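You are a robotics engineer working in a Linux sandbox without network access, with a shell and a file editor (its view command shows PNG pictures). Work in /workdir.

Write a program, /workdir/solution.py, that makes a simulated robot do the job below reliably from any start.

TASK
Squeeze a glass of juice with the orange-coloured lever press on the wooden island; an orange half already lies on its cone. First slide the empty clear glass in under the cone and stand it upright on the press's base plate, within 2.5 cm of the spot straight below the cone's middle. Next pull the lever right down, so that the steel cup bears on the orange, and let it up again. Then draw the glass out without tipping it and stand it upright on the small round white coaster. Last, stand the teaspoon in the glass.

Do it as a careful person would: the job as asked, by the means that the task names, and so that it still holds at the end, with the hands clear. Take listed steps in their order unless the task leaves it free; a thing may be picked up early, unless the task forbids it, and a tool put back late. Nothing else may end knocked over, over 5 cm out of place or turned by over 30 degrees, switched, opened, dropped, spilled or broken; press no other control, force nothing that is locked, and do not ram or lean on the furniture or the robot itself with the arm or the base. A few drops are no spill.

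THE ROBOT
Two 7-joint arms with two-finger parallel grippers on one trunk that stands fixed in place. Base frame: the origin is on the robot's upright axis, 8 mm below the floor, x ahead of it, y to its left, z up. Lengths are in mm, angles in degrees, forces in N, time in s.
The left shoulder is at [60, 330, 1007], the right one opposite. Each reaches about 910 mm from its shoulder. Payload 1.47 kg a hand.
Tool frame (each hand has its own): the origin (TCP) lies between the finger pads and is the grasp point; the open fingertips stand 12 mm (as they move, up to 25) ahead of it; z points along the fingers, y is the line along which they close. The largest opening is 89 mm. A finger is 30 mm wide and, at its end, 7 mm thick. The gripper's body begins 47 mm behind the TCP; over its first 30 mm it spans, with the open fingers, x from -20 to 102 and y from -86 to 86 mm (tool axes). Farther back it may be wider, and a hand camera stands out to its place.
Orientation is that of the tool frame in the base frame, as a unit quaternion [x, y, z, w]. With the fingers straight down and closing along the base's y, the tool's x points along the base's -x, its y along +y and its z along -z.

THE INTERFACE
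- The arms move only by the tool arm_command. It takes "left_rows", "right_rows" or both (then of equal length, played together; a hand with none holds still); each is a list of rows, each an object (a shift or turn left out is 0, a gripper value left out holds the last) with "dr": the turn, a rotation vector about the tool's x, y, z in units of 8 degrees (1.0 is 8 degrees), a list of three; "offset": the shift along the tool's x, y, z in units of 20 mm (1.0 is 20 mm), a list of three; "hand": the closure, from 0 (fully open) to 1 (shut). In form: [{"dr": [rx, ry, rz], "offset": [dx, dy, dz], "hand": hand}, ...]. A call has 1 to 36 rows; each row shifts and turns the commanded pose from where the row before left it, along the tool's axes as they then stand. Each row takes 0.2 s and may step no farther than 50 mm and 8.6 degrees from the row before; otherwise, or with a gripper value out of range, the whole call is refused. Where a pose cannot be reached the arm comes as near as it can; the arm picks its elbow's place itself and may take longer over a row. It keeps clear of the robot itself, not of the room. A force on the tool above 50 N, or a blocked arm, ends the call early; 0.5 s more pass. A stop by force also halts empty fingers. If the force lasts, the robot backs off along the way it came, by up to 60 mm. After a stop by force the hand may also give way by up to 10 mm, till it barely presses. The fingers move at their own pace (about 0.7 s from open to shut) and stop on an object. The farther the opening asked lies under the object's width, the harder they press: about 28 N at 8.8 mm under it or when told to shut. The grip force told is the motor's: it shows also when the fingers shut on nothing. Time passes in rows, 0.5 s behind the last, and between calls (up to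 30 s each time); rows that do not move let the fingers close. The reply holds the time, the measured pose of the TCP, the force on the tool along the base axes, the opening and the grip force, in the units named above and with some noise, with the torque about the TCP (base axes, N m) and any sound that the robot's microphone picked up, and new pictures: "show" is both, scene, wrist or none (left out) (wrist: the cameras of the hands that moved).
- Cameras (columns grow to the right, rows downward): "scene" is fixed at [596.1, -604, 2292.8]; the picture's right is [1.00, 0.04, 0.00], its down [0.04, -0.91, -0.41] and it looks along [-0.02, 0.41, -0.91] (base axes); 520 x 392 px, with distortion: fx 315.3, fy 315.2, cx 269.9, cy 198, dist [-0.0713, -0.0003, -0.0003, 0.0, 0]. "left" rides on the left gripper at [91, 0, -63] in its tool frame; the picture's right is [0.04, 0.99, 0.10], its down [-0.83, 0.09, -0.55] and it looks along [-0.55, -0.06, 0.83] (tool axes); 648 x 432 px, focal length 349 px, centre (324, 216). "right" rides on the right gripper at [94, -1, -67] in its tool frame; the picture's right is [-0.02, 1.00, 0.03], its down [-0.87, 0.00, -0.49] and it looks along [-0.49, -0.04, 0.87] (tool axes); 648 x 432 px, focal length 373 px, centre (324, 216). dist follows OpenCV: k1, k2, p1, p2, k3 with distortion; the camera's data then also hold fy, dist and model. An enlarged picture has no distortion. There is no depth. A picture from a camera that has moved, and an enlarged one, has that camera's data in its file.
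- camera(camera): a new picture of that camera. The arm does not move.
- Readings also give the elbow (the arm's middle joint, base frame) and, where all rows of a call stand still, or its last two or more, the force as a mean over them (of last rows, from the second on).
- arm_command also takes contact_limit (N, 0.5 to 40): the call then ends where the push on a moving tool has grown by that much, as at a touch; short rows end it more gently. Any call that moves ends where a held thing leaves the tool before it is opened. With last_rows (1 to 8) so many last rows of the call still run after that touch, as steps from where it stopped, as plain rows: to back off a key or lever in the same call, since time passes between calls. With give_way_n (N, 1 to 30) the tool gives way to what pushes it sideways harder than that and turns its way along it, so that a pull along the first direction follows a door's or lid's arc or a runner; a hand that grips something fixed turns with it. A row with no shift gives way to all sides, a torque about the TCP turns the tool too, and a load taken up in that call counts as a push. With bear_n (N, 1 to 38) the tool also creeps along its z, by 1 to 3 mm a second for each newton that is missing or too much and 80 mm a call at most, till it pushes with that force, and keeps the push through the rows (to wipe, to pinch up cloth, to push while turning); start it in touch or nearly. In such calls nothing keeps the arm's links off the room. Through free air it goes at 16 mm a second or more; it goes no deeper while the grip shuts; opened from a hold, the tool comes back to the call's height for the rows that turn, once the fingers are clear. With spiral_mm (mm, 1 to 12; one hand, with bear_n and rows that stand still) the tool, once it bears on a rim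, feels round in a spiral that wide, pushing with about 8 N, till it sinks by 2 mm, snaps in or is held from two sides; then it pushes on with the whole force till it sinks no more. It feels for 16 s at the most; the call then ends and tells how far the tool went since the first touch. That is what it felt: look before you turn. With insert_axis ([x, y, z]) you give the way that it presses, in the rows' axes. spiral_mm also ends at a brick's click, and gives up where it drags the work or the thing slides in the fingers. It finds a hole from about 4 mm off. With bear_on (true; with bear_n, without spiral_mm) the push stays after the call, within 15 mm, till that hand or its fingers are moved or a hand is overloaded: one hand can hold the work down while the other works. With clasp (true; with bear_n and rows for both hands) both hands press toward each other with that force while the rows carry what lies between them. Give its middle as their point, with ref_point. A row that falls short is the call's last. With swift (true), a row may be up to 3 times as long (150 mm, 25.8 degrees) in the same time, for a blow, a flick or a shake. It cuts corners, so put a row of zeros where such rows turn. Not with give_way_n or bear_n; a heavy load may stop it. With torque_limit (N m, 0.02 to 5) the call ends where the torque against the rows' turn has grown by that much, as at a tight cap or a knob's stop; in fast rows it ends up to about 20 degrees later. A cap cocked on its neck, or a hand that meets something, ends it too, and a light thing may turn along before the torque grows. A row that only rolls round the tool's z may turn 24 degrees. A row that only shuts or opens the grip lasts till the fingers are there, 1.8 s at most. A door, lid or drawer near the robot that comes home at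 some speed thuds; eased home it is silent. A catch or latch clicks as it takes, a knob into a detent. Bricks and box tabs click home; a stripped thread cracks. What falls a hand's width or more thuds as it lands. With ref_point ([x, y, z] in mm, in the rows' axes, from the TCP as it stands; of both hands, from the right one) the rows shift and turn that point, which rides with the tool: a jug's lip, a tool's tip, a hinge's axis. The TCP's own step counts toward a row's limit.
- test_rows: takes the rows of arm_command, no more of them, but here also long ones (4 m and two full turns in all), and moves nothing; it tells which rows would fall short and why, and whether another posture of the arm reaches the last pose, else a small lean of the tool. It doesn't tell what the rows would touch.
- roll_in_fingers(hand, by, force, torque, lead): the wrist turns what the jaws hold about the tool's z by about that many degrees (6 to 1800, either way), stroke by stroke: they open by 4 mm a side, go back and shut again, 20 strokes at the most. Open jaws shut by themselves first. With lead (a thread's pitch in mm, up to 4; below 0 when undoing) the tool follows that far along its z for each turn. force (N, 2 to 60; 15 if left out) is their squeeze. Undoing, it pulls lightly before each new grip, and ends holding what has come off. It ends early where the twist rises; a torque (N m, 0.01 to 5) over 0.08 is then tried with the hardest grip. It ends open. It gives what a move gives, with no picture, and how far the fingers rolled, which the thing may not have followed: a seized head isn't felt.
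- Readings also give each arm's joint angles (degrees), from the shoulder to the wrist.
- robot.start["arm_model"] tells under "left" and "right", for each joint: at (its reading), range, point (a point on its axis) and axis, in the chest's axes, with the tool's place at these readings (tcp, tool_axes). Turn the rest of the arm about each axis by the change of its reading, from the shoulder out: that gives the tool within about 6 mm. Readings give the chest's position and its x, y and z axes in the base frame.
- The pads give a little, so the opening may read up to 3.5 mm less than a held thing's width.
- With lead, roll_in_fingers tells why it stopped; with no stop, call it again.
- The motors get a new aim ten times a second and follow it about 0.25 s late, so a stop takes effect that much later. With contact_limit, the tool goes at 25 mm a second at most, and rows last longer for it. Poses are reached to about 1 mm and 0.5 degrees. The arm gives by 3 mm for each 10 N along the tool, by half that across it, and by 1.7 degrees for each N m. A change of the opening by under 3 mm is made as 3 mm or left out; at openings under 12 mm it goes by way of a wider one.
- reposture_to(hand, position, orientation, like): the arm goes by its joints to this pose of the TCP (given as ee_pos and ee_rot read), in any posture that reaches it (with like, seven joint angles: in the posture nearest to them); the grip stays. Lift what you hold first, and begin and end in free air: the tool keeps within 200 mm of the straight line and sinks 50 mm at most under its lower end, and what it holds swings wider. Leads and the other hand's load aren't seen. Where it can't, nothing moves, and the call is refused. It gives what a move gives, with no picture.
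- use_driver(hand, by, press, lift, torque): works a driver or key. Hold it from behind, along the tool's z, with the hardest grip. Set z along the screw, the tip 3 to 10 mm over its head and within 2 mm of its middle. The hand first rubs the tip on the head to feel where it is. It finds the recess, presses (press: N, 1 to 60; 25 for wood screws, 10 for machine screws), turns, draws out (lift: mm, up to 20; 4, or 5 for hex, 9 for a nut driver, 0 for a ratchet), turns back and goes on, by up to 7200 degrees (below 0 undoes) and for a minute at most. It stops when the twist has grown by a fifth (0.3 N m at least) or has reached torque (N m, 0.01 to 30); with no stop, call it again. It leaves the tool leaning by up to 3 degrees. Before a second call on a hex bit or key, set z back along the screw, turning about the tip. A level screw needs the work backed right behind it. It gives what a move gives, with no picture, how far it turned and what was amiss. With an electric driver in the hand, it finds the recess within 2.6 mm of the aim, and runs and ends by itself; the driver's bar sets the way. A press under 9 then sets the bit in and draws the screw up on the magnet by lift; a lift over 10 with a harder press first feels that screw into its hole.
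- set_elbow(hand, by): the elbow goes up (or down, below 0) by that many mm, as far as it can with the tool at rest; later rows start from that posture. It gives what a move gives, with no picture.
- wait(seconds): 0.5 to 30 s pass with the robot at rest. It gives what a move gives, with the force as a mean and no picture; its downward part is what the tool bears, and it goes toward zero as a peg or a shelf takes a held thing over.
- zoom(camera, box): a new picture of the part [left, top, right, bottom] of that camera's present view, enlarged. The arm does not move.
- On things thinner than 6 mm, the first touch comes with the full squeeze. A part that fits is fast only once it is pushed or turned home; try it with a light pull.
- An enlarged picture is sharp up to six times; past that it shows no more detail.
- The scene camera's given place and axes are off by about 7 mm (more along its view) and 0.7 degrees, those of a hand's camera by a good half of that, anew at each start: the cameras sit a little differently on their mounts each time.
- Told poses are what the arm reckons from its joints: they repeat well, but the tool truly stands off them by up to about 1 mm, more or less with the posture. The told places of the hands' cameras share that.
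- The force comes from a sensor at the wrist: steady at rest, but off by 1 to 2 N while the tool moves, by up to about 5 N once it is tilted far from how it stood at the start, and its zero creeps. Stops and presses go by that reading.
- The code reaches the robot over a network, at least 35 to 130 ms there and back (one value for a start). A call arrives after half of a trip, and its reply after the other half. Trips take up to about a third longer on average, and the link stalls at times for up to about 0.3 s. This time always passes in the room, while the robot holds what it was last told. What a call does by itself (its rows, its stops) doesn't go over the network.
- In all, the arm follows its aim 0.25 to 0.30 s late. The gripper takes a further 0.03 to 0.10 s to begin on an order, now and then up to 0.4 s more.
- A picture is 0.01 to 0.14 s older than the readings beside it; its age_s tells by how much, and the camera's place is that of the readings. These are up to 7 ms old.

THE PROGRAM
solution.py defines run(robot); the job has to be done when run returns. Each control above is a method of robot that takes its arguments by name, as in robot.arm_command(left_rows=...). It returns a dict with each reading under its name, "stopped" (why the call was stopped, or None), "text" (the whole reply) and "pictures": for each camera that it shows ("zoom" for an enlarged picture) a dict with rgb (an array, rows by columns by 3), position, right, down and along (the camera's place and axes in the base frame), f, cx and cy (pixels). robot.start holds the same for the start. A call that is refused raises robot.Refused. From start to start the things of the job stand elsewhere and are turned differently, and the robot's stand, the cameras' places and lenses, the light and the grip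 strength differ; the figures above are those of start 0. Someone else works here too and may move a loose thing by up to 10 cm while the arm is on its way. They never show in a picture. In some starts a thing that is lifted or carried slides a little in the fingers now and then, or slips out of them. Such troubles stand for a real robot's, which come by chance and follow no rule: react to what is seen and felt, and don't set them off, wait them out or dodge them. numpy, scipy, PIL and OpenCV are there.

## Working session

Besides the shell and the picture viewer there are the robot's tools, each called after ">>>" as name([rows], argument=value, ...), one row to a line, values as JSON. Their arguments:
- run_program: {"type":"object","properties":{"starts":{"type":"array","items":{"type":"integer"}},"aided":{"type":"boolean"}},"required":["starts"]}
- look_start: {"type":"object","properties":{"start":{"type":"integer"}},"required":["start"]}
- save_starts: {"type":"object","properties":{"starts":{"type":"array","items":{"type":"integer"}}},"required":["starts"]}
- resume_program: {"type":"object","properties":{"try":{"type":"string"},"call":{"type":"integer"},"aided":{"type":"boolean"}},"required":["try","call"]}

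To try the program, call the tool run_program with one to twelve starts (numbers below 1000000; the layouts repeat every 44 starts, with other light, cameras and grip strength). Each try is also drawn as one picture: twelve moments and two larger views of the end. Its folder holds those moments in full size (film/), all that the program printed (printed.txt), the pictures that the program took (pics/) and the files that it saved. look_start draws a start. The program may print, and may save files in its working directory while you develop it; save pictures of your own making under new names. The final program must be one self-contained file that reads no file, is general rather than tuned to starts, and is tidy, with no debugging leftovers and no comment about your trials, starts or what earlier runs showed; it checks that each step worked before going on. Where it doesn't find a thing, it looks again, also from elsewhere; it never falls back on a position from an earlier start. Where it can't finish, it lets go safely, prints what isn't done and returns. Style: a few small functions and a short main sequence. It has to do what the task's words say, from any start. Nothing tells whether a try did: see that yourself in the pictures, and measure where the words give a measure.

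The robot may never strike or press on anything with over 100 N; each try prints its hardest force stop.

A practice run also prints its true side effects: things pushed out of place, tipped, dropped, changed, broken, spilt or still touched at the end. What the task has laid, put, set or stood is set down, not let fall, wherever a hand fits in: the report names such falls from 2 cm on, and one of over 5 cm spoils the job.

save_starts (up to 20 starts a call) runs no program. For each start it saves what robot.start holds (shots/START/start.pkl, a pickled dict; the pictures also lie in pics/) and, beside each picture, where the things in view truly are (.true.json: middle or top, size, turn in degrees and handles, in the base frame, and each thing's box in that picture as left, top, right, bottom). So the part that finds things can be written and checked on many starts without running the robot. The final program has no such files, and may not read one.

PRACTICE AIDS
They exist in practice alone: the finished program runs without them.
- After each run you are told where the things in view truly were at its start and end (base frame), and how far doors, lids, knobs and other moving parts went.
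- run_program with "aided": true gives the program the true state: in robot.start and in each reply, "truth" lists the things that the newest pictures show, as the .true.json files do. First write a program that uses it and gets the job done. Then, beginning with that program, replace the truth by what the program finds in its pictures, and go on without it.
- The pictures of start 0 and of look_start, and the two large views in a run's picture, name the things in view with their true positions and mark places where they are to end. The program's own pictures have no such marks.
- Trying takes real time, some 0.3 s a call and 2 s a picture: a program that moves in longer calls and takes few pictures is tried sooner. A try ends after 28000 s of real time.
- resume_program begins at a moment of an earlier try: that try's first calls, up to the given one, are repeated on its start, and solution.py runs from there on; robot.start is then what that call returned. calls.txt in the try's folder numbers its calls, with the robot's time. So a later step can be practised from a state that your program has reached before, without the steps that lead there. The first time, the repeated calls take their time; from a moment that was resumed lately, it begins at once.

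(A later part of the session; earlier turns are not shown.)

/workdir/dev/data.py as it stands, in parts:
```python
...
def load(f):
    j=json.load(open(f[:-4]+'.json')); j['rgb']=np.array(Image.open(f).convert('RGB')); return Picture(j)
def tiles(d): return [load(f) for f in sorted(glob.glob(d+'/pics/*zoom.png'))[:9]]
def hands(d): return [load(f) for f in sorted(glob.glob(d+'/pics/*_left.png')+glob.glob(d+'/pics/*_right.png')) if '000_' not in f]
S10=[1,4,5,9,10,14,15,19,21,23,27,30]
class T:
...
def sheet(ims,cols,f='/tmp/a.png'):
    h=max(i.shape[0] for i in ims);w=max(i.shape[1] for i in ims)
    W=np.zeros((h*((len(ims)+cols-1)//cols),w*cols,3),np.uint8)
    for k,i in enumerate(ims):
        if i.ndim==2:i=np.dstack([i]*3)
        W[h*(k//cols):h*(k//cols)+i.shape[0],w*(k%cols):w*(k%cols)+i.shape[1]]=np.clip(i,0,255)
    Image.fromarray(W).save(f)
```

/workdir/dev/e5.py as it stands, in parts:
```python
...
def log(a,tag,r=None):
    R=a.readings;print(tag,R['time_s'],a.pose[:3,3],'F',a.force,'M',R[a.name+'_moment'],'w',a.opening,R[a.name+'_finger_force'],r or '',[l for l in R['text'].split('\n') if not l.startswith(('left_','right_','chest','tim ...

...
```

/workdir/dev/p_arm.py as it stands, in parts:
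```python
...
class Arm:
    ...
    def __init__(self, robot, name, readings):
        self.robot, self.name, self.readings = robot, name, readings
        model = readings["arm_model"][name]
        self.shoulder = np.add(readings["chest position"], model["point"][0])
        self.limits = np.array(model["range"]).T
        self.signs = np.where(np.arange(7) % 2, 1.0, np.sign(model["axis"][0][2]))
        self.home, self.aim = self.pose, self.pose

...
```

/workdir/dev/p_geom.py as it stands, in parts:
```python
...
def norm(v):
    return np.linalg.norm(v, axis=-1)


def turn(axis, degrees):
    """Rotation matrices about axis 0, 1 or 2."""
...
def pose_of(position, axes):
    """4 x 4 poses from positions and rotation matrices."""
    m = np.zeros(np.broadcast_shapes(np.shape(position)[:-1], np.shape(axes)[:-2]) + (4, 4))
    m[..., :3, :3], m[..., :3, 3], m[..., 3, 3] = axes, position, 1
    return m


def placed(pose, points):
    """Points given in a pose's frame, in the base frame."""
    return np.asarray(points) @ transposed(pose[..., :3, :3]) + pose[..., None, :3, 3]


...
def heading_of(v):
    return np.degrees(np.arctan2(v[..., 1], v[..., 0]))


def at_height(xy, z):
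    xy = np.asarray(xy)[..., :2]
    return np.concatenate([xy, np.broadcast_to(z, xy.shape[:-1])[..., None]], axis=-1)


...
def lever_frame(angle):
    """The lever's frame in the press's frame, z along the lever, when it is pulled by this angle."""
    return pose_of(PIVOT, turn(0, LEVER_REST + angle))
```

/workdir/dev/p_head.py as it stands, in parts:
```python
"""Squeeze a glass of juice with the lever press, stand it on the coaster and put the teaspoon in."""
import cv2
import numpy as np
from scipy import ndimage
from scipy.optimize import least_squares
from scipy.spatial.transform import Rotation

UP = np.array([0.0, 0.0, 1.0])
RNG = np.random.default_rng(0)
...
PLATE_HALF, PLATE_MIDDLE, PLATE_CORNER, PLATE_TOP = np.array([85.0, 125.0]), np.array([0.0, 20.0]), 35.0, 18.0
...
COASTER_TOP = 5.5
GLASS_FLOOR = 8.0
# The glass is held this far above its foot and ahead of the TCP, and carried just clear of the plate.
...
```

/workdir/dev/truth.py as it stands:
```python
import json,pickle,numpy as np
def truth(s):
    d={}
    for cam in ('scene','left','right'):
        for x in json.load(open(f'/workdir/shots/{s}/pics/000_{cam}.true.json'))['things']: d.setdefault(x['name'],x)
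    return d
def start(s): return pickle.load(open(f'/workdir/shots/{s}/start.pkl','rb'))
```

View /tmp/a.png

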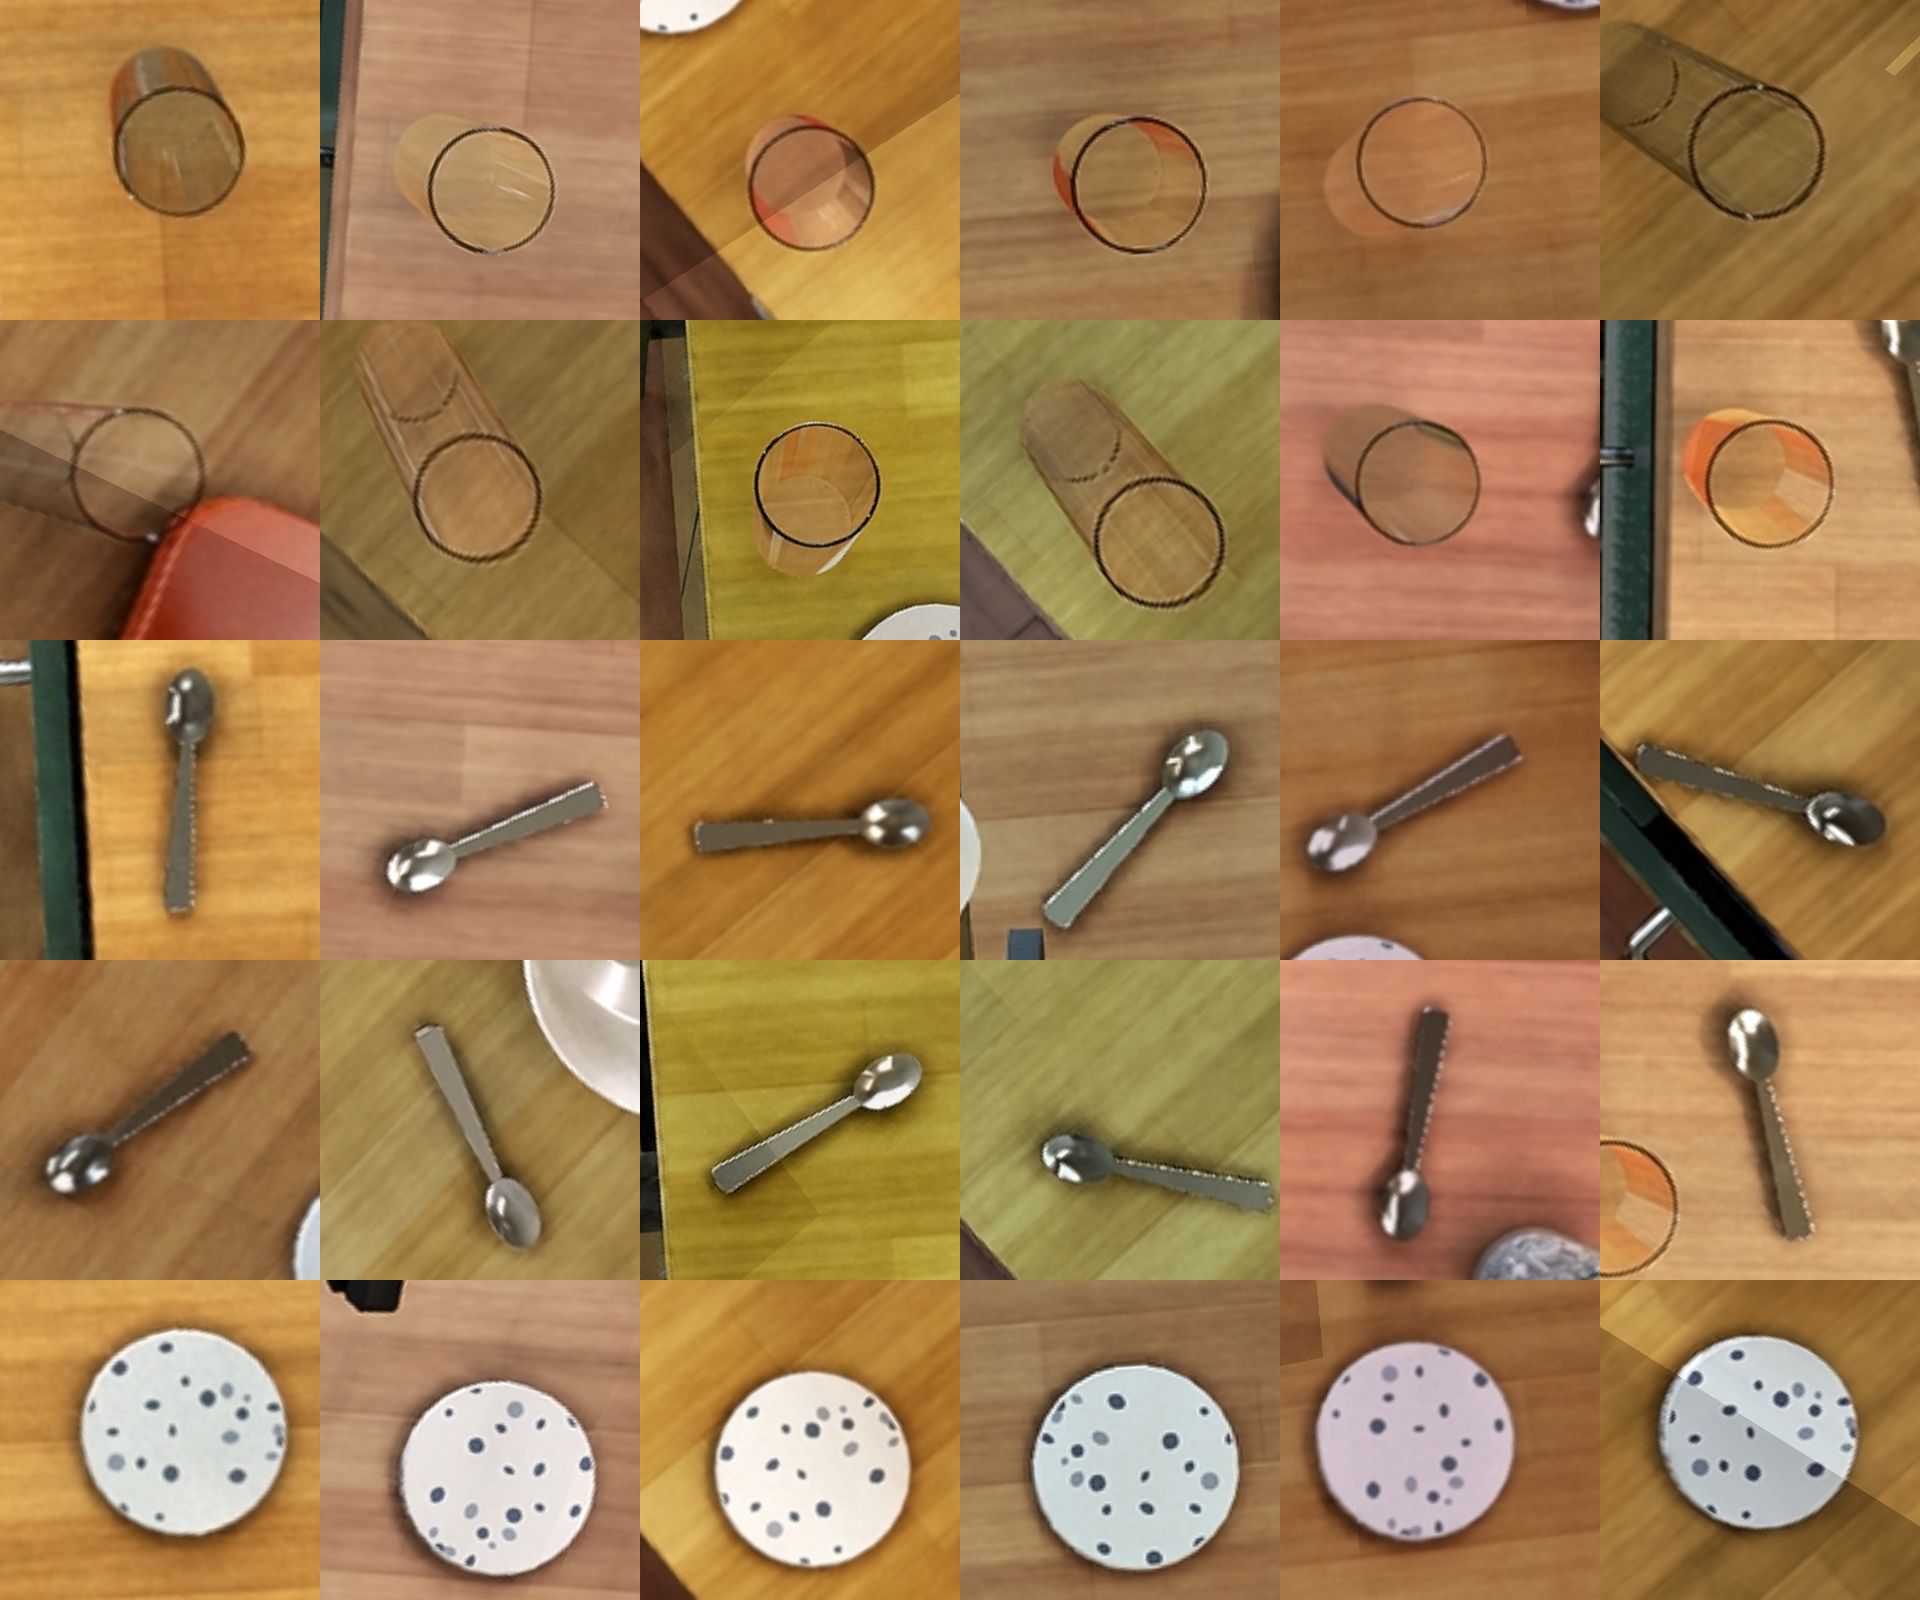

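```bash
cd /workdir && cat > dev/p_pic.py <<'E'


# ---------------------------------------------------------------- pictures

@dataclass
class Picture:
    """A picture with its camera."""
    rgb: np.ndarray
    eye: np.ndarray
    axes: np.ndarray
    f: float
    centre: np.ndarray

    @classmethod
    def of(cls, data):
        rgb, f, cx, cy = np.asarray(data["rgb"], np.float32), data["f"], data["cx"], data["cy"]
        if "dist" in data:
            rgb = cv2.undistort(rgb, np.array([[f, 0, cx], [0, f, cy], [0, 0, 1]]), np.array(data["dist"], float))
        axes = np.column_stack([data["right"], data["down"], data["along"]])
        return cls(rgb, np.array(data["position"], float), axes, f, np.array([cx, cy]))

    @property
    def size(self):
        return np.array(self.rgb.shape[1::-1])

    def pixels(self, points):
        local = (np.asarray(points) - self.eye) @ self.axes
        return self.centre + self.f * local[..., :2] / np.maximum(local[..., 2:], 1.0)

    def shows(self, points):
        pixels = self.pixels(points)
        return ((pixels > 1) & (pixels < self.size - 2)).all(axis=-1)

    def read(self, points, image=None):
        """The colours, or another image's values, where these points appear; NaN outside the picture."""
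        pixels = self.pixels(points).astype(np.float32)
        values = cv2.remap(self.rgb if image is None else image, pixels.reshape(len(pixels), -1, 2), None,
                           cv2.INTER_LINEAR, borderValue=(np.nan,) * 3)
        return values.reshape(pixels.shape[:-1] + (-1,))

    def from_above(self, middle, radius, pitch):
        """The level square round a point, as a camera in the same place sees it when it looks straight down."""
        points = raster(middle, radius, pitch)
        smooth = cv2.GaussianBlur(self.rgb, (0, 0), 0.4 * pitch * self.f / norm(middle - self.eye))
        return Picture(self.read(points, smooth), self.eye, np.diag([1.0, 1.0, -1.0]),
                       (self.eye[2] - middle[2]) / pitch, (self.eye - points[0, 0])[:2] / pitch)

    @cached_property
    def edges(self):
        """At each pixel the edge's strength, up to 1, times the cosine and sine of twice its direction."""
        light = cv2.GaussianBlur(np.log(self.rgb + 30), (0, 0), 0.7)
        slopes = np.gradient(light, axis=0) - 1j * np.gradient(light, axis=1)
        field = np.nan_to_num((slopes ** 2).sum(axis=-1))
        field = cv2.GaussianBlur(np.dstack([field.real, field.imag, np.abs(field)]).astype(np.float32), (0, 0), 0.7)
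        strength = np.sqrt(field[..., 2:]) + 1e-6
        return field[..., :2] / (strength * (strength + 0.05))

    def directions(self, strokes):
        """The cosine and sine of twice the direction in which short strokes appear."""
        run = np.diff(self.pixels(strokes), axis=-2)[..., 0, :]
        angle = 2 * np.arctan2(run[..., 1], run[..., 0])
        return np.stack([np.cos(angle), np.sin(angle)], axis=-1)

    def support(self, strokes):
        """How well these strokes lie on edges, up to 1."""
        return (self.read(strokes.mean(axis=-2), self.edges) * self.directions(strokes)).sum(axis=-1).mean(axis=-1)

    def support_map(self, strokes):
        """The support of strokes round the picture's middle, when they are shifted to each pixel."""
        offsets = np.rint(self.pixels(strokes.mean(axis=1)) - self.size // 2).astype(int)
        half = np.abs(offsets).max()
        kernel = np.zeros((2 * half + 1, 2 * half + 1, 2), np.float32)
        np.add.at(kernel, tuple((offsets + half).T[::-1]), self.directions(strokes) / len(strokes))
        return sum(cv2.filter2D(self.edges[..., i], -1, kernel[..., i], borderType=cv2.BORDER_CONSTANT)
                   for i in range(2))


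def raster(middle, radius, pitch):
    steps = pitch * np.arange(-int(radius / pitch), int(radius / pitch) + 1)
    return middle + at_height(np.stack(np.meshgrid(steps, steps), axis=-1), 0.0)
E
cat > dev/p_see.py <<'E'


# ---------------------------------------------------------------- finding things

@dataclass
class Kind:
    """How a thing looks: its outline seen from above, how far its side reaches down from that, and its colours."""
    name: str
    outline: np.ndarray
    side: float
    turns: object
    likeness: object

    def strokes(self, pose, size, eye):
        """The pieces of the silhouette that the thing shows to this eye."""
        corners = placed(pose, self.outline * np.asarray(size)[..., None, None])
        following = np.roll(corners, -1, axis=-2)
        facing = np.cross(eye - corners, following - corners)[..., 2] > 0
        return np.stack([corners, following], axis=-2) - self.side * facing[..., None, None] * UP


@dataclass
class Sighting:
    pose: np.ndarray
    size: float
    score: float


def ring(radius, z, first=0.0, last=360.0, count=72):
    angles = np.radians(np.linspace(first, last, count, endpoint=False))
    return at_height(radius * np.column_stack([np.cos(angles), np.sin(angles)]), z)


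def evenly(corners, count=120):
    """Points at equal steps round a closed line."""
    closed = np.vstack([corners, corners[:1]])
    run = np.concatenate([[0], np.cumsum(norm(np.diff(closed, axis=0)))])
    return np.column_stack([np.interp(np.linspace(0, run[-1], count, endpoint=False), run, c) for c in closed.T])


def ramp(value, none, full):
    return float(np.nan_to_num(np.clip((value - none) / (full - none), 0, 1)))


def tints(view, pose, points):
    """The logarithms of the colours at those of these points of a thing that are in view."""
    light = np.log(view.read(placed(pose, points)) + 10)
    seen = np.isfinite(light).all(axis=-1)
    return light[seen] if seen.any() else np.zeros((1, 3))


def like_press(view, pose, size):
    """A red plate, with a round tray above it and a black grip high up."""
    plate = tints(view, pose, (PRESS.outline - [0, 20, 0]) * [0.8, 0.85, 1] + [0, 20, 0])
    tray = TRAY.strokes(pose, 1.0, view.eye) + raster(np.zeros(3), 6, 2).reshape(-1, 1, 1, 3)
    grip = tints(view, pose @ lever_frame(0), np.linspace(170, 240, 8)[:, None] * UP)
    black = ramp(np.median(plate[:, 0]) - np.median(grip.max(axis=1)), 0.4, 1.2)
    return ramp(np.percentile(plate[:, 0] - plate[:, 1], 70), 0.3, 0.6) * (0.6 + 0.6 * view.support(tray).max() + 0.3 * black)


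def like_glass(view, pose, size):
    """A thin dark rim, lighter on both sides."""
    light = np.log(view.read(np.array([placed(pose, size * ring(GLASS_RADIUS + r, GLASS_HEIGHT))
                                       for r in np.arange(-5, 5.1, 0.5)])).sum(axis=-1) + 30)
    depth = np.minimum(light[:6].max(axis=0), light[-6:].max(axis=0)) - light[7:-7].min(axis=0)
    return ramp(np.mean(depth > 0.12), 0.2, 0.7)


def like_coaster(view, pose, size):
    """Flat white with a few dark specks, on something darker."""
    inside = tints(view, pose, np.vstack([ring(r, COASTER_TOP, count=3 * r) for r in range(3, 42, 3)]))
    outside, white = tints(view, pose, ring(64, 0.0)), np.median(inside, axis=0)
    plain = np.mean(norm(inside - white) < 0.12)
    return ramp(white[2] - np.median(outside[:, 2]), 0.05, 0.2) * ramp(np.ptp(white), 0.5, 0.3) * ramp(plain, 0.4, 0.7)


def like_spoon(view, pose, size):
    """Grey, on plain wood."""
    metal = tints(view, pose, size * at_height(np.linspace(-52, 54, 30)[:, None] * [1, 0], 5.0))
    around = tints(view, pose, ring(np.array([75, 28]), 0.0))
    wood = np.median(around, axis=0)
    greyer = wood[0] - wood[2] - np.median(metal[:, 0] - metal[:, 2])
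    return ramp(greyer, 0.0, 0.15) * ramp(np.mean(norm(around - wood) < 0.4), 0.3, 0.65)


PRESS = Kind("press", evenly(np.vstack([
    ring(PLATE_CORNER, PLATE_TOP - 2, 90 * i, 90 * i + 100, 10) + at_height(PLATE_MIDDLE + corner, 0.0)
    for i, corner in enumerate((PLATE_HALF - PLATE_CORNER) * [[1, 1], [-1, 1], [-1, -1], [1, -1]])])),
    13.0, range(0, 360, 4), like_press)
TRAY = Kind("tray", ring(59, 171.0), 8.0, [0], None)
GLASS = Kind("glass", ring(GLASS_RADIUS, GLASS_HEIGHT), 0.0, [0], like_glass)
COASTER = Kind("coaster", ring(50, COASTER_TOP), 2.0, [0], like_coaster)
SPOON = Kind("spoon", evenly(np.vstack([ring(np.array([19, 11.7]), 7.0, 18, 351, 37) - [41, 0, 0],
                                        [[58, -7, 5], [60, -5, 5], [60, 5, 5], [58, 7, 5]]])),
             1.5, range(0, 360, 3), like_spoon)


def settle(view, kind, guess, pitch):
    """The pose and size near a guess (x, y, z, heading, size) at which the outline fits best."""
    spread = np.array([pitch, pitch, 0.0, 1.5 * (len(kind.turns) > 1), 0.02])
    for shrink in 0.75 ** np.arange(8):
        trials = guess + shrink * spread * RNG.normal(size=(60, 5))
        trials[:, 4] = np.clip(trials[:, 4], 0.9, 1.1)
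        fits = view.support(kind.strokes(pose_of(trials[:, :3], turn(2, trials[:, 3])), trials[:, 4], view.eye))
        guess = trials[np.argsort(fits)[-5:]].mean(axis=0)
    return Sighting(pose_of(guess[:3], turn(2, guess[3])), guess[4], fits.max())


def sightings(picture, kind, near, radius, turns=None, count=4):
    """The best matches of a kind of thing that stands at the height of a point and within radius of it."""
    pitch = max(0.9 * norm(near - picture.eye) / picture.f, norm(kind.outline[:, :2]).max() / 70, 0.8)
    top = kind.outline[:, 2].max()
    view = picture.from_above(near + top * UP, radius + 1.1 * norm(kind.outline[:, :2]).max() + 15, pitch)
    sizes = [1.0] if len(kind.turns) > 1 else np.arange(0.92, 1.09, 0.02)
    shapes = [(heading, size) for heading in (kind.turns if turns is None else turns) for size in sizes]
    maps = np.array([view.support_map(kind.strokes(pose_of(near, turn(2, heading)), size, view.eye))
                     for heading, size in shapes])
    places = raster(near, (len(view.rgb) // 2 + 0.5) * pitch, pitch)
    best = maps.max(axis=0) * (norm(places - near) < radius)
    found = []
    for _ in range(count):
        peak = np.unravel_index(np.argmax(best), best.shape)
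        heading, size = shapes[np.argmax(maps[:, peak[0], peak[1]])]
        for flip in (0, 180) if turns is None and len(kind.turns) > 1 else (0,):
            match = settle(view, kind, np.array([*places[peak], heading + flip, size]), pitch)
            match.raw = match.score  #DEV
            match.score *= kind.likeness(picture, match.pose, match.size)
            found.append(match)
        best[norm(places - places[peak]) < 30] = -1
    return found
E
python3 - <<'E'
import re
s=open('/workdir/dev/p_head.py').read()
s=s.replace('import cv2\n','from dataclasses import dataclass\nfrom functools import cached_property\n\nimport cv2\n').replace('from scipy.optimize import least_squares\n','')
s=s.replace('GLASS_FLOOR = 8.0','GLASS_RADIUS, GLASS_HEIGHT, GLASS_FLOOR = 31.7, 86.5, 8.0')
open('/workdir/dev/p_head.py','w').write(s)
s=open('/workdir/dev/data.py').read()
s=s.replace('return Picture(j)','return Picture.of(j)')
open('/workdir/dev/data.py','w').write(s)
E
cat > dev/t_press.py <<'E'
exec(open('/workdir/dev/data.py').read())
def dang(a,b): return (heading_of(a[:3,0])-heading_of(b[:3,0])+180)%360-180
for n in range(32):
    t=T(n); p=load(f'/workdir/shots/{n}/pics/000_scene.png'); t0=time.time()
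    F=sorted(sightings(p,PRESS,np.array([600,0,900.]),750,count=8),key=lambda s:-s.score)
    print(n,(F[0].pose-t.press)[:2,3],'%.1f'%dang(F[0].pose,t.press),'size %.2f'%F[0].size,[(round(float(s.score),2),round(float(s.raw),2),int(norm((s.pose-t.press)[:2,3]))) for s in F[:3]],'%.1fs'%(time.time()-t0), t.gsize)
E
python3 dev/t_press.py
```

```text
0 [211.9 333.6] 40.4 size 0.99 [(0.1, 0.47, 395), (0.09, 0.47, 428), (0.08, 0.35, 402)] 1.8s [64.0, 62.0, 85.0]
1 [ 769.3 -483.6] -62.5 size 0.94 [(0.64, 0.54, 908), (0.56, 0.51, 6), (0.49, 0.44, 17)] 1.9s [65.0, 64.0, 87.0]
2 [ 1.9 10.4] 0.5 size 0.98 [(0.7, 0.59, 10), (0.44, 0.59, 49), (0.4, 0.47, 20)] 2.7s [67.0, 66.0, 89.0]
3 [ 5.2 11. ] 1.4 size 0.96 [(0.7, 0.55, 12), (0.42, 0.47, 28), (0.41, 0.38, 46)] 2.7s [68.0, 66.0, 90.0]
4 [ 427.8 -578.7] -61.0 size 0.99 [(0.01, 0.43, 719), (0.0, 0.82, 703), (0.0, 0.59, 697)] 2.6s [64.0, 62.0, 84.0]
5 [223.3 -67.5] 115.7 size 1.02 [(0.12, 0.47, 233), (0.11, 0.38, 552), (0.1, 0.47, 198)] 2.2s [63.0, 62.0, 84.0]
6 [-4.6  6.4] -0.2 size 0.95 [(0.52, 0.44, 7), (0.35, 0.39, 15), (0.02, 0.82, 612)] 2.2s [64.0, 63.0, 85.0]
7 [-8.7 17.7] -0.4 size 0.97 [(0.54, 0.48, 19), (0.52, 0.54, 21), (0.42, 0.54, 31)] 2.3s [68.0, 66.0, 90.0]
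8 [ 230.5 -641.5] -59.1 size 0.94 [(0.08, 0.82, 681), (0.07, 0.43, 680), (0.06, 0.41, 715)] 1.9s [65.0, 63.0, 86.0]
9 [ 9.2 22.8] -0.1 size 0.99 [(0.68, 0.58, 24), (0.46, 0.58, 63), (0.4, 0.38, 42)] 2.2s [68.0, 66.0, 90.0]
10 [-2.4 -2.4] -2.3 size 0.97 [(0.6, 0.5, 3), (0.39, 0.4, 7), (0.08, 0.43, 631)] 2.8s [66.0, 64.0, 87.0]
11 [-1.3 12.8] -0.0 size 0.97 [(0.71, 0.58, 12), (0.46, 0.58, 48), (0.37, 0.43, 21)] 2.9s [65.0, 63.0, 86.0]
12 [-24.    5.9] -3.6 size 0.99 [(0.6, 0.54, 24), (0.43, 0.51, 735), (0.41, 0.54, 33)] 2.0s [64.0, 62.0, 85.0]
13 [ 637.2 -529.7] -52.8 size 0.93 [(0.48, 0.63, 828), (0.38, 0.53, 44), (0.37, 0.35, 39)] 2.0s [64.0, 62.0, 84.0]
14 [0.8 3.8] -0.5 size 1.02 [(0.68, 0.6, 3), (0.61, 0.54, 19), (0.41, 0.6, 42)] 1.6s [68.0, 66.0, 90.0]
15 [0.3 1.8] 2.4 size 0.98 [(0.4, 0.48, 1), (0.38, 0.46, 5), (0.25, 0.48, 39)] 1.6s [67.0, 65.0, 89.0]
16 [-10.3  -7.6] 6.6 size 0.98 [(0.62, 0.54, 12), (0.37, 0.54, 30), (0.28, 0.52, 512)] 4.0s [65.0, 63.0, 86.0]
17 [-3.  13.8] 0.5 size 1.00 [(0.57, 0.5, 14), (0.35, 0.43, 18), (0.32, 0.5, 53)] 2.2s [66.0, 65.0, 88.0]
18 [10.1 11.8] 5.3 size 1.00 [(0.64, 0.52, 15), (0.48, 0.52, 55), (0.42, 0.45, 23)] 4.7s [63.0, 62.0, 84.0]
19 [-0.1 15.1] 2.5 size 1.00 [(0.64, 0.58, 15), (0.62, 0.56, 25), (0.44, 0.58, 50)] 1.5s [63.0, 62.0, 84.0]
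20 [  7.5 -14.6] -0.1 size 0.98 [(0.58, 0.5, 16), (0.37, 0.43, 11), (0.36, 0.5, 32)] 2.5s [66.0, 64.0, 87.0]
21 [15.6  1.7] -1.0 size 1.00 [(0.73, 0.63, 15), (0.41, 0.63, 45), (0.39, 0.42, 43)] 4.5s [63.0, 61.0, 83.0]
22 [-14.8  15.6] -1.1 size 0.99 [(0.58, 0.48, 21), (0.43, 0.48, 52), (0.32, 0.36, 32)] 3.1s [67.0, 66.0, 89.0]
23 [21.9 36.9] 0.4 size 1.01 [(0.73, 0.63, 42), (0.65, 0.57, 53), (0.48, 0.63, 76)] 1.6s [64.0, 62.0, 84.0]
24 [13.7  3.8] 1.4 size 0.98 [(0.65, 0.56, 14), (0.44, 0.52, 28), (0.4, 0.56, 50)] 2.6s [65.0, 63.0, 86.0]
25 [10.8 -6.8] -3.4 size 0.98 [(0.55, 0.49, 12), (0.39, 0.49, 36), (0.33, 0.28, 17)] 3.0s [65.0, 64.0, 87.0]
26 [ 9.8 29.3] 1.4 size 0.98 [(0.48, 0.47, 30), (0.38, 0.47, 69), (0.35, 0.36, 41)] 2.4s [66.0, 64.0, 87.0]
27 [-13.7  -9.1] -2.8 size 0.97 [(0.49, 0.45, 16), (0.39, 0.35, 24), (0.36, 0.45, 33)] 3.0s [63.0, 62.0, 84.0]
28 [ 600.6 -441.5] -89.0 size 0.91 [(0.61, 0.63, 745), (0.54, 0.51, 34), (0.43, 0.38, 30)] 3.0s [67.0, 65.0, 89.0]
29 [ 17.5 -15.2] -0.4 size 1.00 [(0.66, 0.54, 23), (0.53, 0.54, 36), (0.29, 0.31, 20)] 4.1s [64.0, 63.0, 85.0]
30 [ 4.7 13.2] 4.7 size 0.97 [(0.61, 0.52, 13), (0.39, 0.44, 22), (0.39, 0.52, 52)] 2.2s [64.0, 62.0, 85.0]
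31 [  0.5 -29.3] 5.8 size 0.99 [(0.39, 0.44, 29), (0.27, 0.56, 894), (0.16, 0.56, 924)] 2.2s [67.0, 66.0, 89.0]
```

```bash
cd /workdir && python3 - <<'E'
s=open('dev/p_see.py').read()
s=s.replace('''    top = kind.outline[:, 2].max()
    view = picture.from_above(near + top * UP, radius + 1.1 * norm(kind.outline[:, :2]).max() + 15, pitch)''','''    view = picture.from_above(near + kind.outline[0, 2] * UP, radius + 1.1 * extent + 15, pitch)''')
s=s.replace('''    pitch = max(0.9 * norm(near - picture.eye) / picture.f, norm(kind.outline[:, :2]).max() / 70, 0.8)''','''    extent = norm(kind.outline[:, :2]).max()
    pitch = max(0.9 * norm(near - picture.eye) / picture.f, extent / 70, 0.8)''')
s=s.replace('< 30] = -1','< 0.6 * extent] = -1')
open('dev/p_see.py','w').write(s)
E
cat > /tmp/v.py <<'E'
exec(open('/workdir/dev/data.py').read())
np.set_printoptions(precision=2)
ims=[]
for n in range(32):
    t=T(n); p=load(f'/workdir/shots/{n}/pics/000_scene.png')
    h=heading_of(t.press[:3,0])
    s=max(sightings(p,PRESS,t.press[:3,3],50,turns=h+np.arange(-8,9,4),count=1),key=lambda s:s.score)
    pose=s.pose
    plate = tints(p, pose, (PRESS.outline - [0, 20, 0]) * [0.8, 0.85, 1] + [0, 20, 0])
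    wood = np.median(tints(p, pose, (PRESS.outline - [0, 20, 0]) * [1.35, 1.25, 0] + [0, 20, 0]),axis=0)
    grip = tints(p, pose @ lever_frame(0), np.linspace(170, 240, 8)[:, None] * UP)
    tray = TRAY.strokes(pose, 1.0, p.eye) + raster(np.zeros(3), 6, 2).reshape(-1, 1, 1, 3)
    print(n,'%.2f'%s.raw,'RG',np.percentile(plate[:,0]-plate[:,1],[30,50,70]),'woodRG %.2f'%(wood[0]-wood[1]),'R',np.percentile(plate[:,0]-wood[0],[30,50]),'grip %.2f'%(np.median(plate[:,0])-np.median(grip.max(1))),'tray %.2f'%p.support(tray).max())
    im=cv2.resize(p.rgb,None,fx=3,fy=3,interpolation=cv2.INTER_CUBIC)
    for q in np.vstack([PRESS.strokes(pose,s.size,p.eye).mean(1)[::2],TRAY.strokes(pose,1,p.eye).mean(1)[::3],placed(pose@lever_frame(0),np.linspace(170, 240, 8)[:, None] * UP)]):
        u,v=(p.pixels(q)*3+1).astype(int); im[v:v+2,u:u+2]=[0,255,255]
    u,v=(p.pixels(pose[:3,3]+250*UP)*3).astype(int); im=np.pad(im,((200,200),(200,200),(0,0))); ims.append(im[v+20:v+420,u+80:u+320])
sheet(ims,8)
E
python3 /tmp/v.py
```

```text
0 0.41 RG [0.58 0.76 0.83] woodRG 0.24 R [0.15 0.2 ] grip 2.02 tray 0.36
1 0.52 RG [0.73 0.88 0.93] woodRG 0.37 R [-0.11 -0.08] grip 2.07 tray 0.30
2 0.59 RG [0.76 0.8  0.82] woodRG 0.31 R [0.03 0.05] grip 2.19 tray 0.50
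3 0.55 RG [0.77 0.83 0.87] woodRG 0.12 R [0.03 0.1 ] grip 2.44 tray 0.59
4 0.42 RG [0.43 0.61 0.84] woodRG 0.28 R [0.03 0.07] grip 1.86 tray 0.13
5 0.46 RG [0.74 0.8  0.87] woodRG 0.29 R [0.06 0.1 ] grip 1.01 tray 0.33
6 0.43 RG [0.74 0.85 0.89] woodRG 0.27 R [0.01 0.03] grip 2.38 tray 0.49
7 0.55 RG [0.54 0.64 0.68] woodRG 0.20 R [-0.15 -0.09] grip 2.10 tray 0.11
8 0.49 RG [0.53 0.77 0.88] woodRG 0.32 R [-0.34 -0.04] grip 0.71 tray 0.12
9 0.58 RG [0.75 0.85 0.89] woodRG 0.23 R [0.14 0.16] grip 2.14 tray 0.44
10 0.49 RG [0.84 0.92 0.95] woodRG 0.36 R [0.01 0.05] grip 1.98 tray 0.38
11 0.59 RG [0.81 0.85 0.87] woodRG 0.14 R [-0.05 -0.03] grip 2.18 tray 0.53
12 0.54 RG [0.57 0.77 0.96] woodRG 0.35 R [0.2  0.27] grip 2.83 tray 0.36
13 0.53 RG [0.74 0.82 0.86] woodRG 0.27 R [-0.    0.05] grip 2.11 tray 0.54
14 0.59 RG [0.72 0.76 0.81] woodRG 0.31 R [-0.04 -0.01] grip 1.99 tray 0.40
15 0.50 RG [0.12 0.29 0.41] woodRG 0.38 R [0.22 0.3 ] grip 1.81 tray -0.11
16 0.54 RG [0.98 1.01 1.04] woodRG 0.15 R [0.08 0.23] grip 2.61 tray 0.41
17 0.51 RG [0.74 0.86 0.9 ] woodRG 0.23 R [0.15 0.19] grip 1.86 tray 0.40
18 0.52 RG [0.71 0.74 0.78] woodRG 0.12 R [-0.02 -0.01] grip 2.28 tray 0.55
19 0.56 RG [0.65 0.72 0.74] woodRG 0.23 R [0.11 0.13] grip 1.87 tray 0.32
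20 0.49 RG [0.74 0.91 0.96] woodRG 0.27 R [0.08 0.19] grip 2.44 tray 0.13
21 0.63 RG [0.85 0.89 0.92] woodRG 0.15 R [0.04 0.12] grip 2.30 tray 0.40
22 0.48 RG [0.85 0.91 0.93] woodRG 0.26 R [0.04 0.06] grip 2.28 tray 0.53
23 0.62 RG [0.74 0.75 0.77] woodRG 0.16 R [0.12 0.15] grip 1.95 tray 0.44
24 0.55 RG [0.74 0.87 0.95] woodRG 0.34 R [0.12 0.16] grip 2.42 tray 0.45
25 0.49 RG [0.82 0.85 0.87] woodRG 0.28 R [0.03 0.05] grip 2.00 tray 0.38
26 0.48 RG [0.76 0.86 0.89] woodRG 0.30 R [-0.12 -0.09] grip 0.78 tray 0.49
27 0.46 RG [0.56 0.83 0.92] woodRG 0.44 R [-0.17 -0.1 ] grip 1.33 tray 0.32
28 0.51 RG [0.85 0.92 0.94] woodRG 0.21 R [-0.06 -0.03] grip 1.97 tray 0.26
29 0.54 RG [0.88 0.9  0.91] woodRG 0.19 R [0.08 0.12] grip 1.54 tray 0.54
30 0.52 RG [0.51 0.71 0.82] woodRG 0.20 R [-0.01  0.03] grip 2.10 tray 0.47
31 0.45 RG [0.25 0.47 0.56] woodRG 0.08 R [-0.16 -0.03] grip 1.88 tray 0.19
```

View /tmp/a.png

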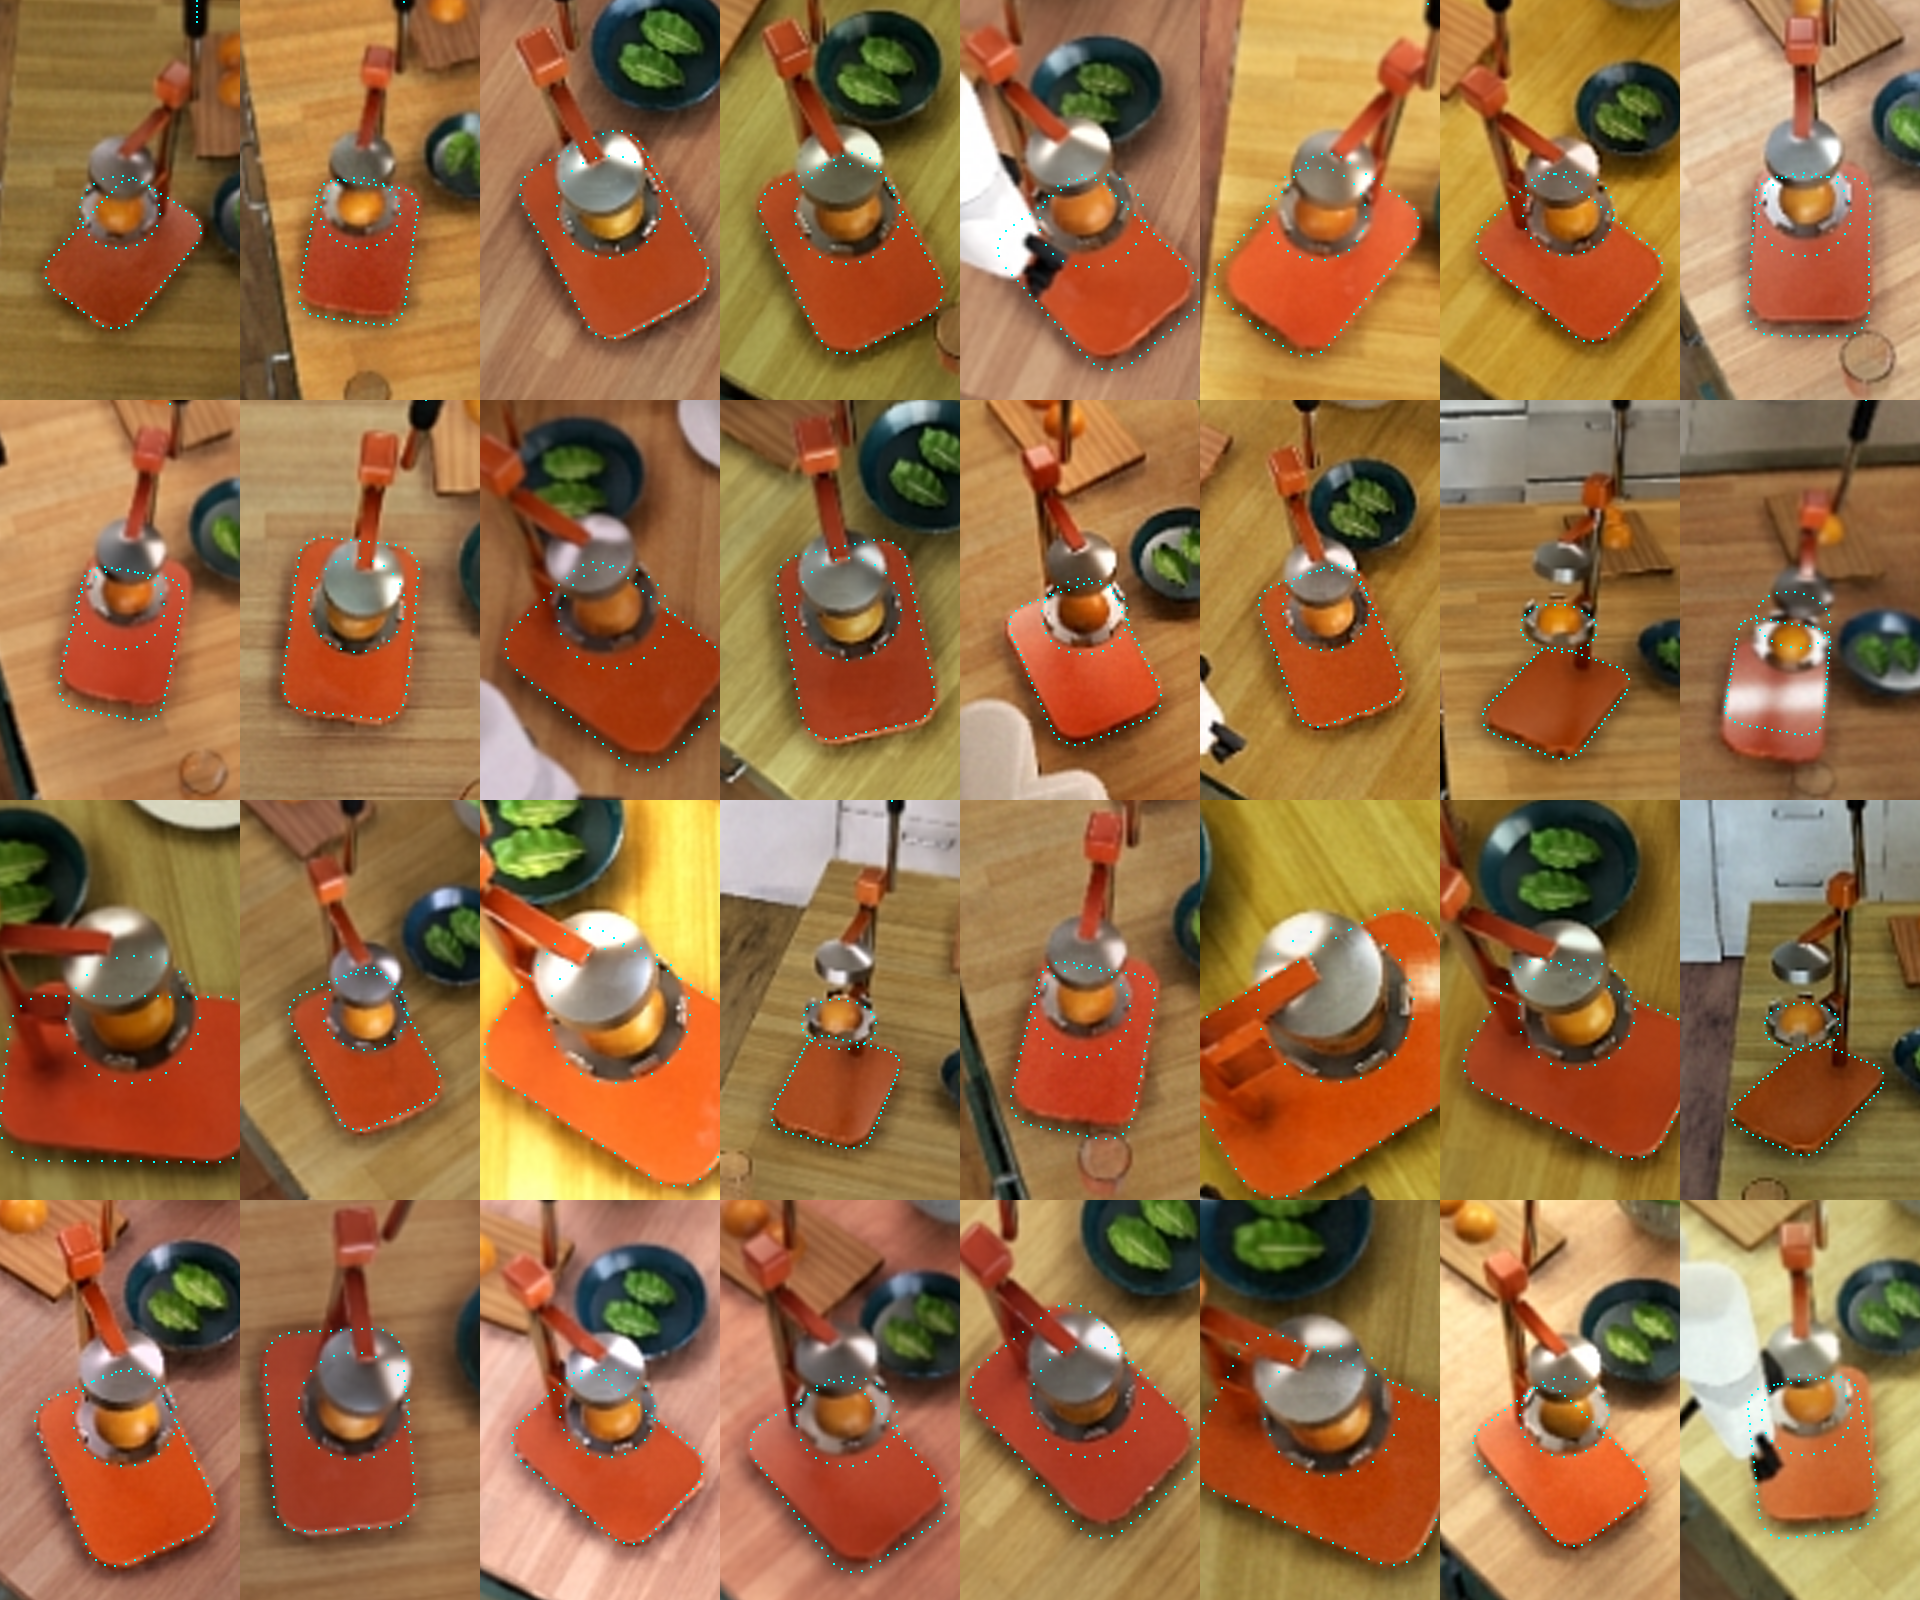

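```bash
cd /workdir && python3 - <<'E'
s=open('dev/p_pic.py').read()
s=s.replace('''        strength = np.sqrt(field[..., 2:]) + 1e-6
        return field[..., :2] / (strength * (strength + 0.05))''','''        return field[..., :2] / (cv2.dilate(field[..., 2], np.ones((9, 9))) + 0.05 ** 2)[..., None]''')
s=s.replace("the edge's strength, up to 1, times","the edge's strength against the strongest near by, times")
open('dev/p_pic.py','w').write(s)
E
cat > /tmp/v.py <<'E'
exec(open('/workdir/dev/data.py').read())
np.set_printoptions(precision=2)
def dang(a,b): return (heading_of(a[:3,0])-heading_of(b[:3,0])+180)%360-180
ims=[]
for n in S10:
    t=T(n); p=hands(f'/workdir/runs/010_start{n}')[0]
    h=heading_of(t.press[:3,0])
    s=max(sightings(p,PRESS,t.press[:3,3],50,turns=h+np.arange(-8,9,2),count=1),key=lambda s:s.score)
    pose=s.pose
    print(n,'%.2f %.2f'%(s.raw,s.score),(np.linalg.inv(t.press)@pose)[:2,3],'%.1f %.3f'%(dang(pose,t.press),s.size))
    im=cv2.resize(p.rgb,None,fx=2,fy=2,interpolation=cv2.INTER_CUBIC)
    for q in np.vstack([PRESS.strokes(pose,s.size,p.eye).mean(1)[::2],TRAY.strokes(pose,1,p.eye).mean(1)[::3],placed(pose@lever_frame(0),np.linspace(170, 240, 8)[:, None] * UP)]):
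        u,v=(p.pixels(q)*2).astype(int); 
        if v>0: im[v:v+2,u:u+2]=[0,255,255]
    ims.append(im[:660,330:970])
sheet(ims[:6],3)
E
python3 /tmp/v.py
```

```text
1 0.54 0.54 [-10.04   0.68] 0.7 0.978
4 0.64 0.63 [0.02 0.38] -0.2 0.977
5 0.55 0.53 [-6.65  6.31] 0.3 0.986
9 0.63 0.64 [-0.36  6.14] -0.5 0.986
10 0.52 0.50 [-4.8   8.57] -0.5 0.993
14 0.55 0.54 [-1.05  1.98] -0.0 0.989
15 0.56 0.57 [-3.38  0.57] -0.5 0.986
19 0.57 0.56 [-3.49  1.73] 0.5 0.959
21 0.58 0.54 [-3.27  0.35] -0.5 1.000
23 0.59 0.59 [-5.05  5.87] 0.2 0.991
27 0.56 0.57 [-4.11 -2.21] -0.4 0.991
30 0.59 0.62 [ 1.1  11.19] 0.1 0.992
```

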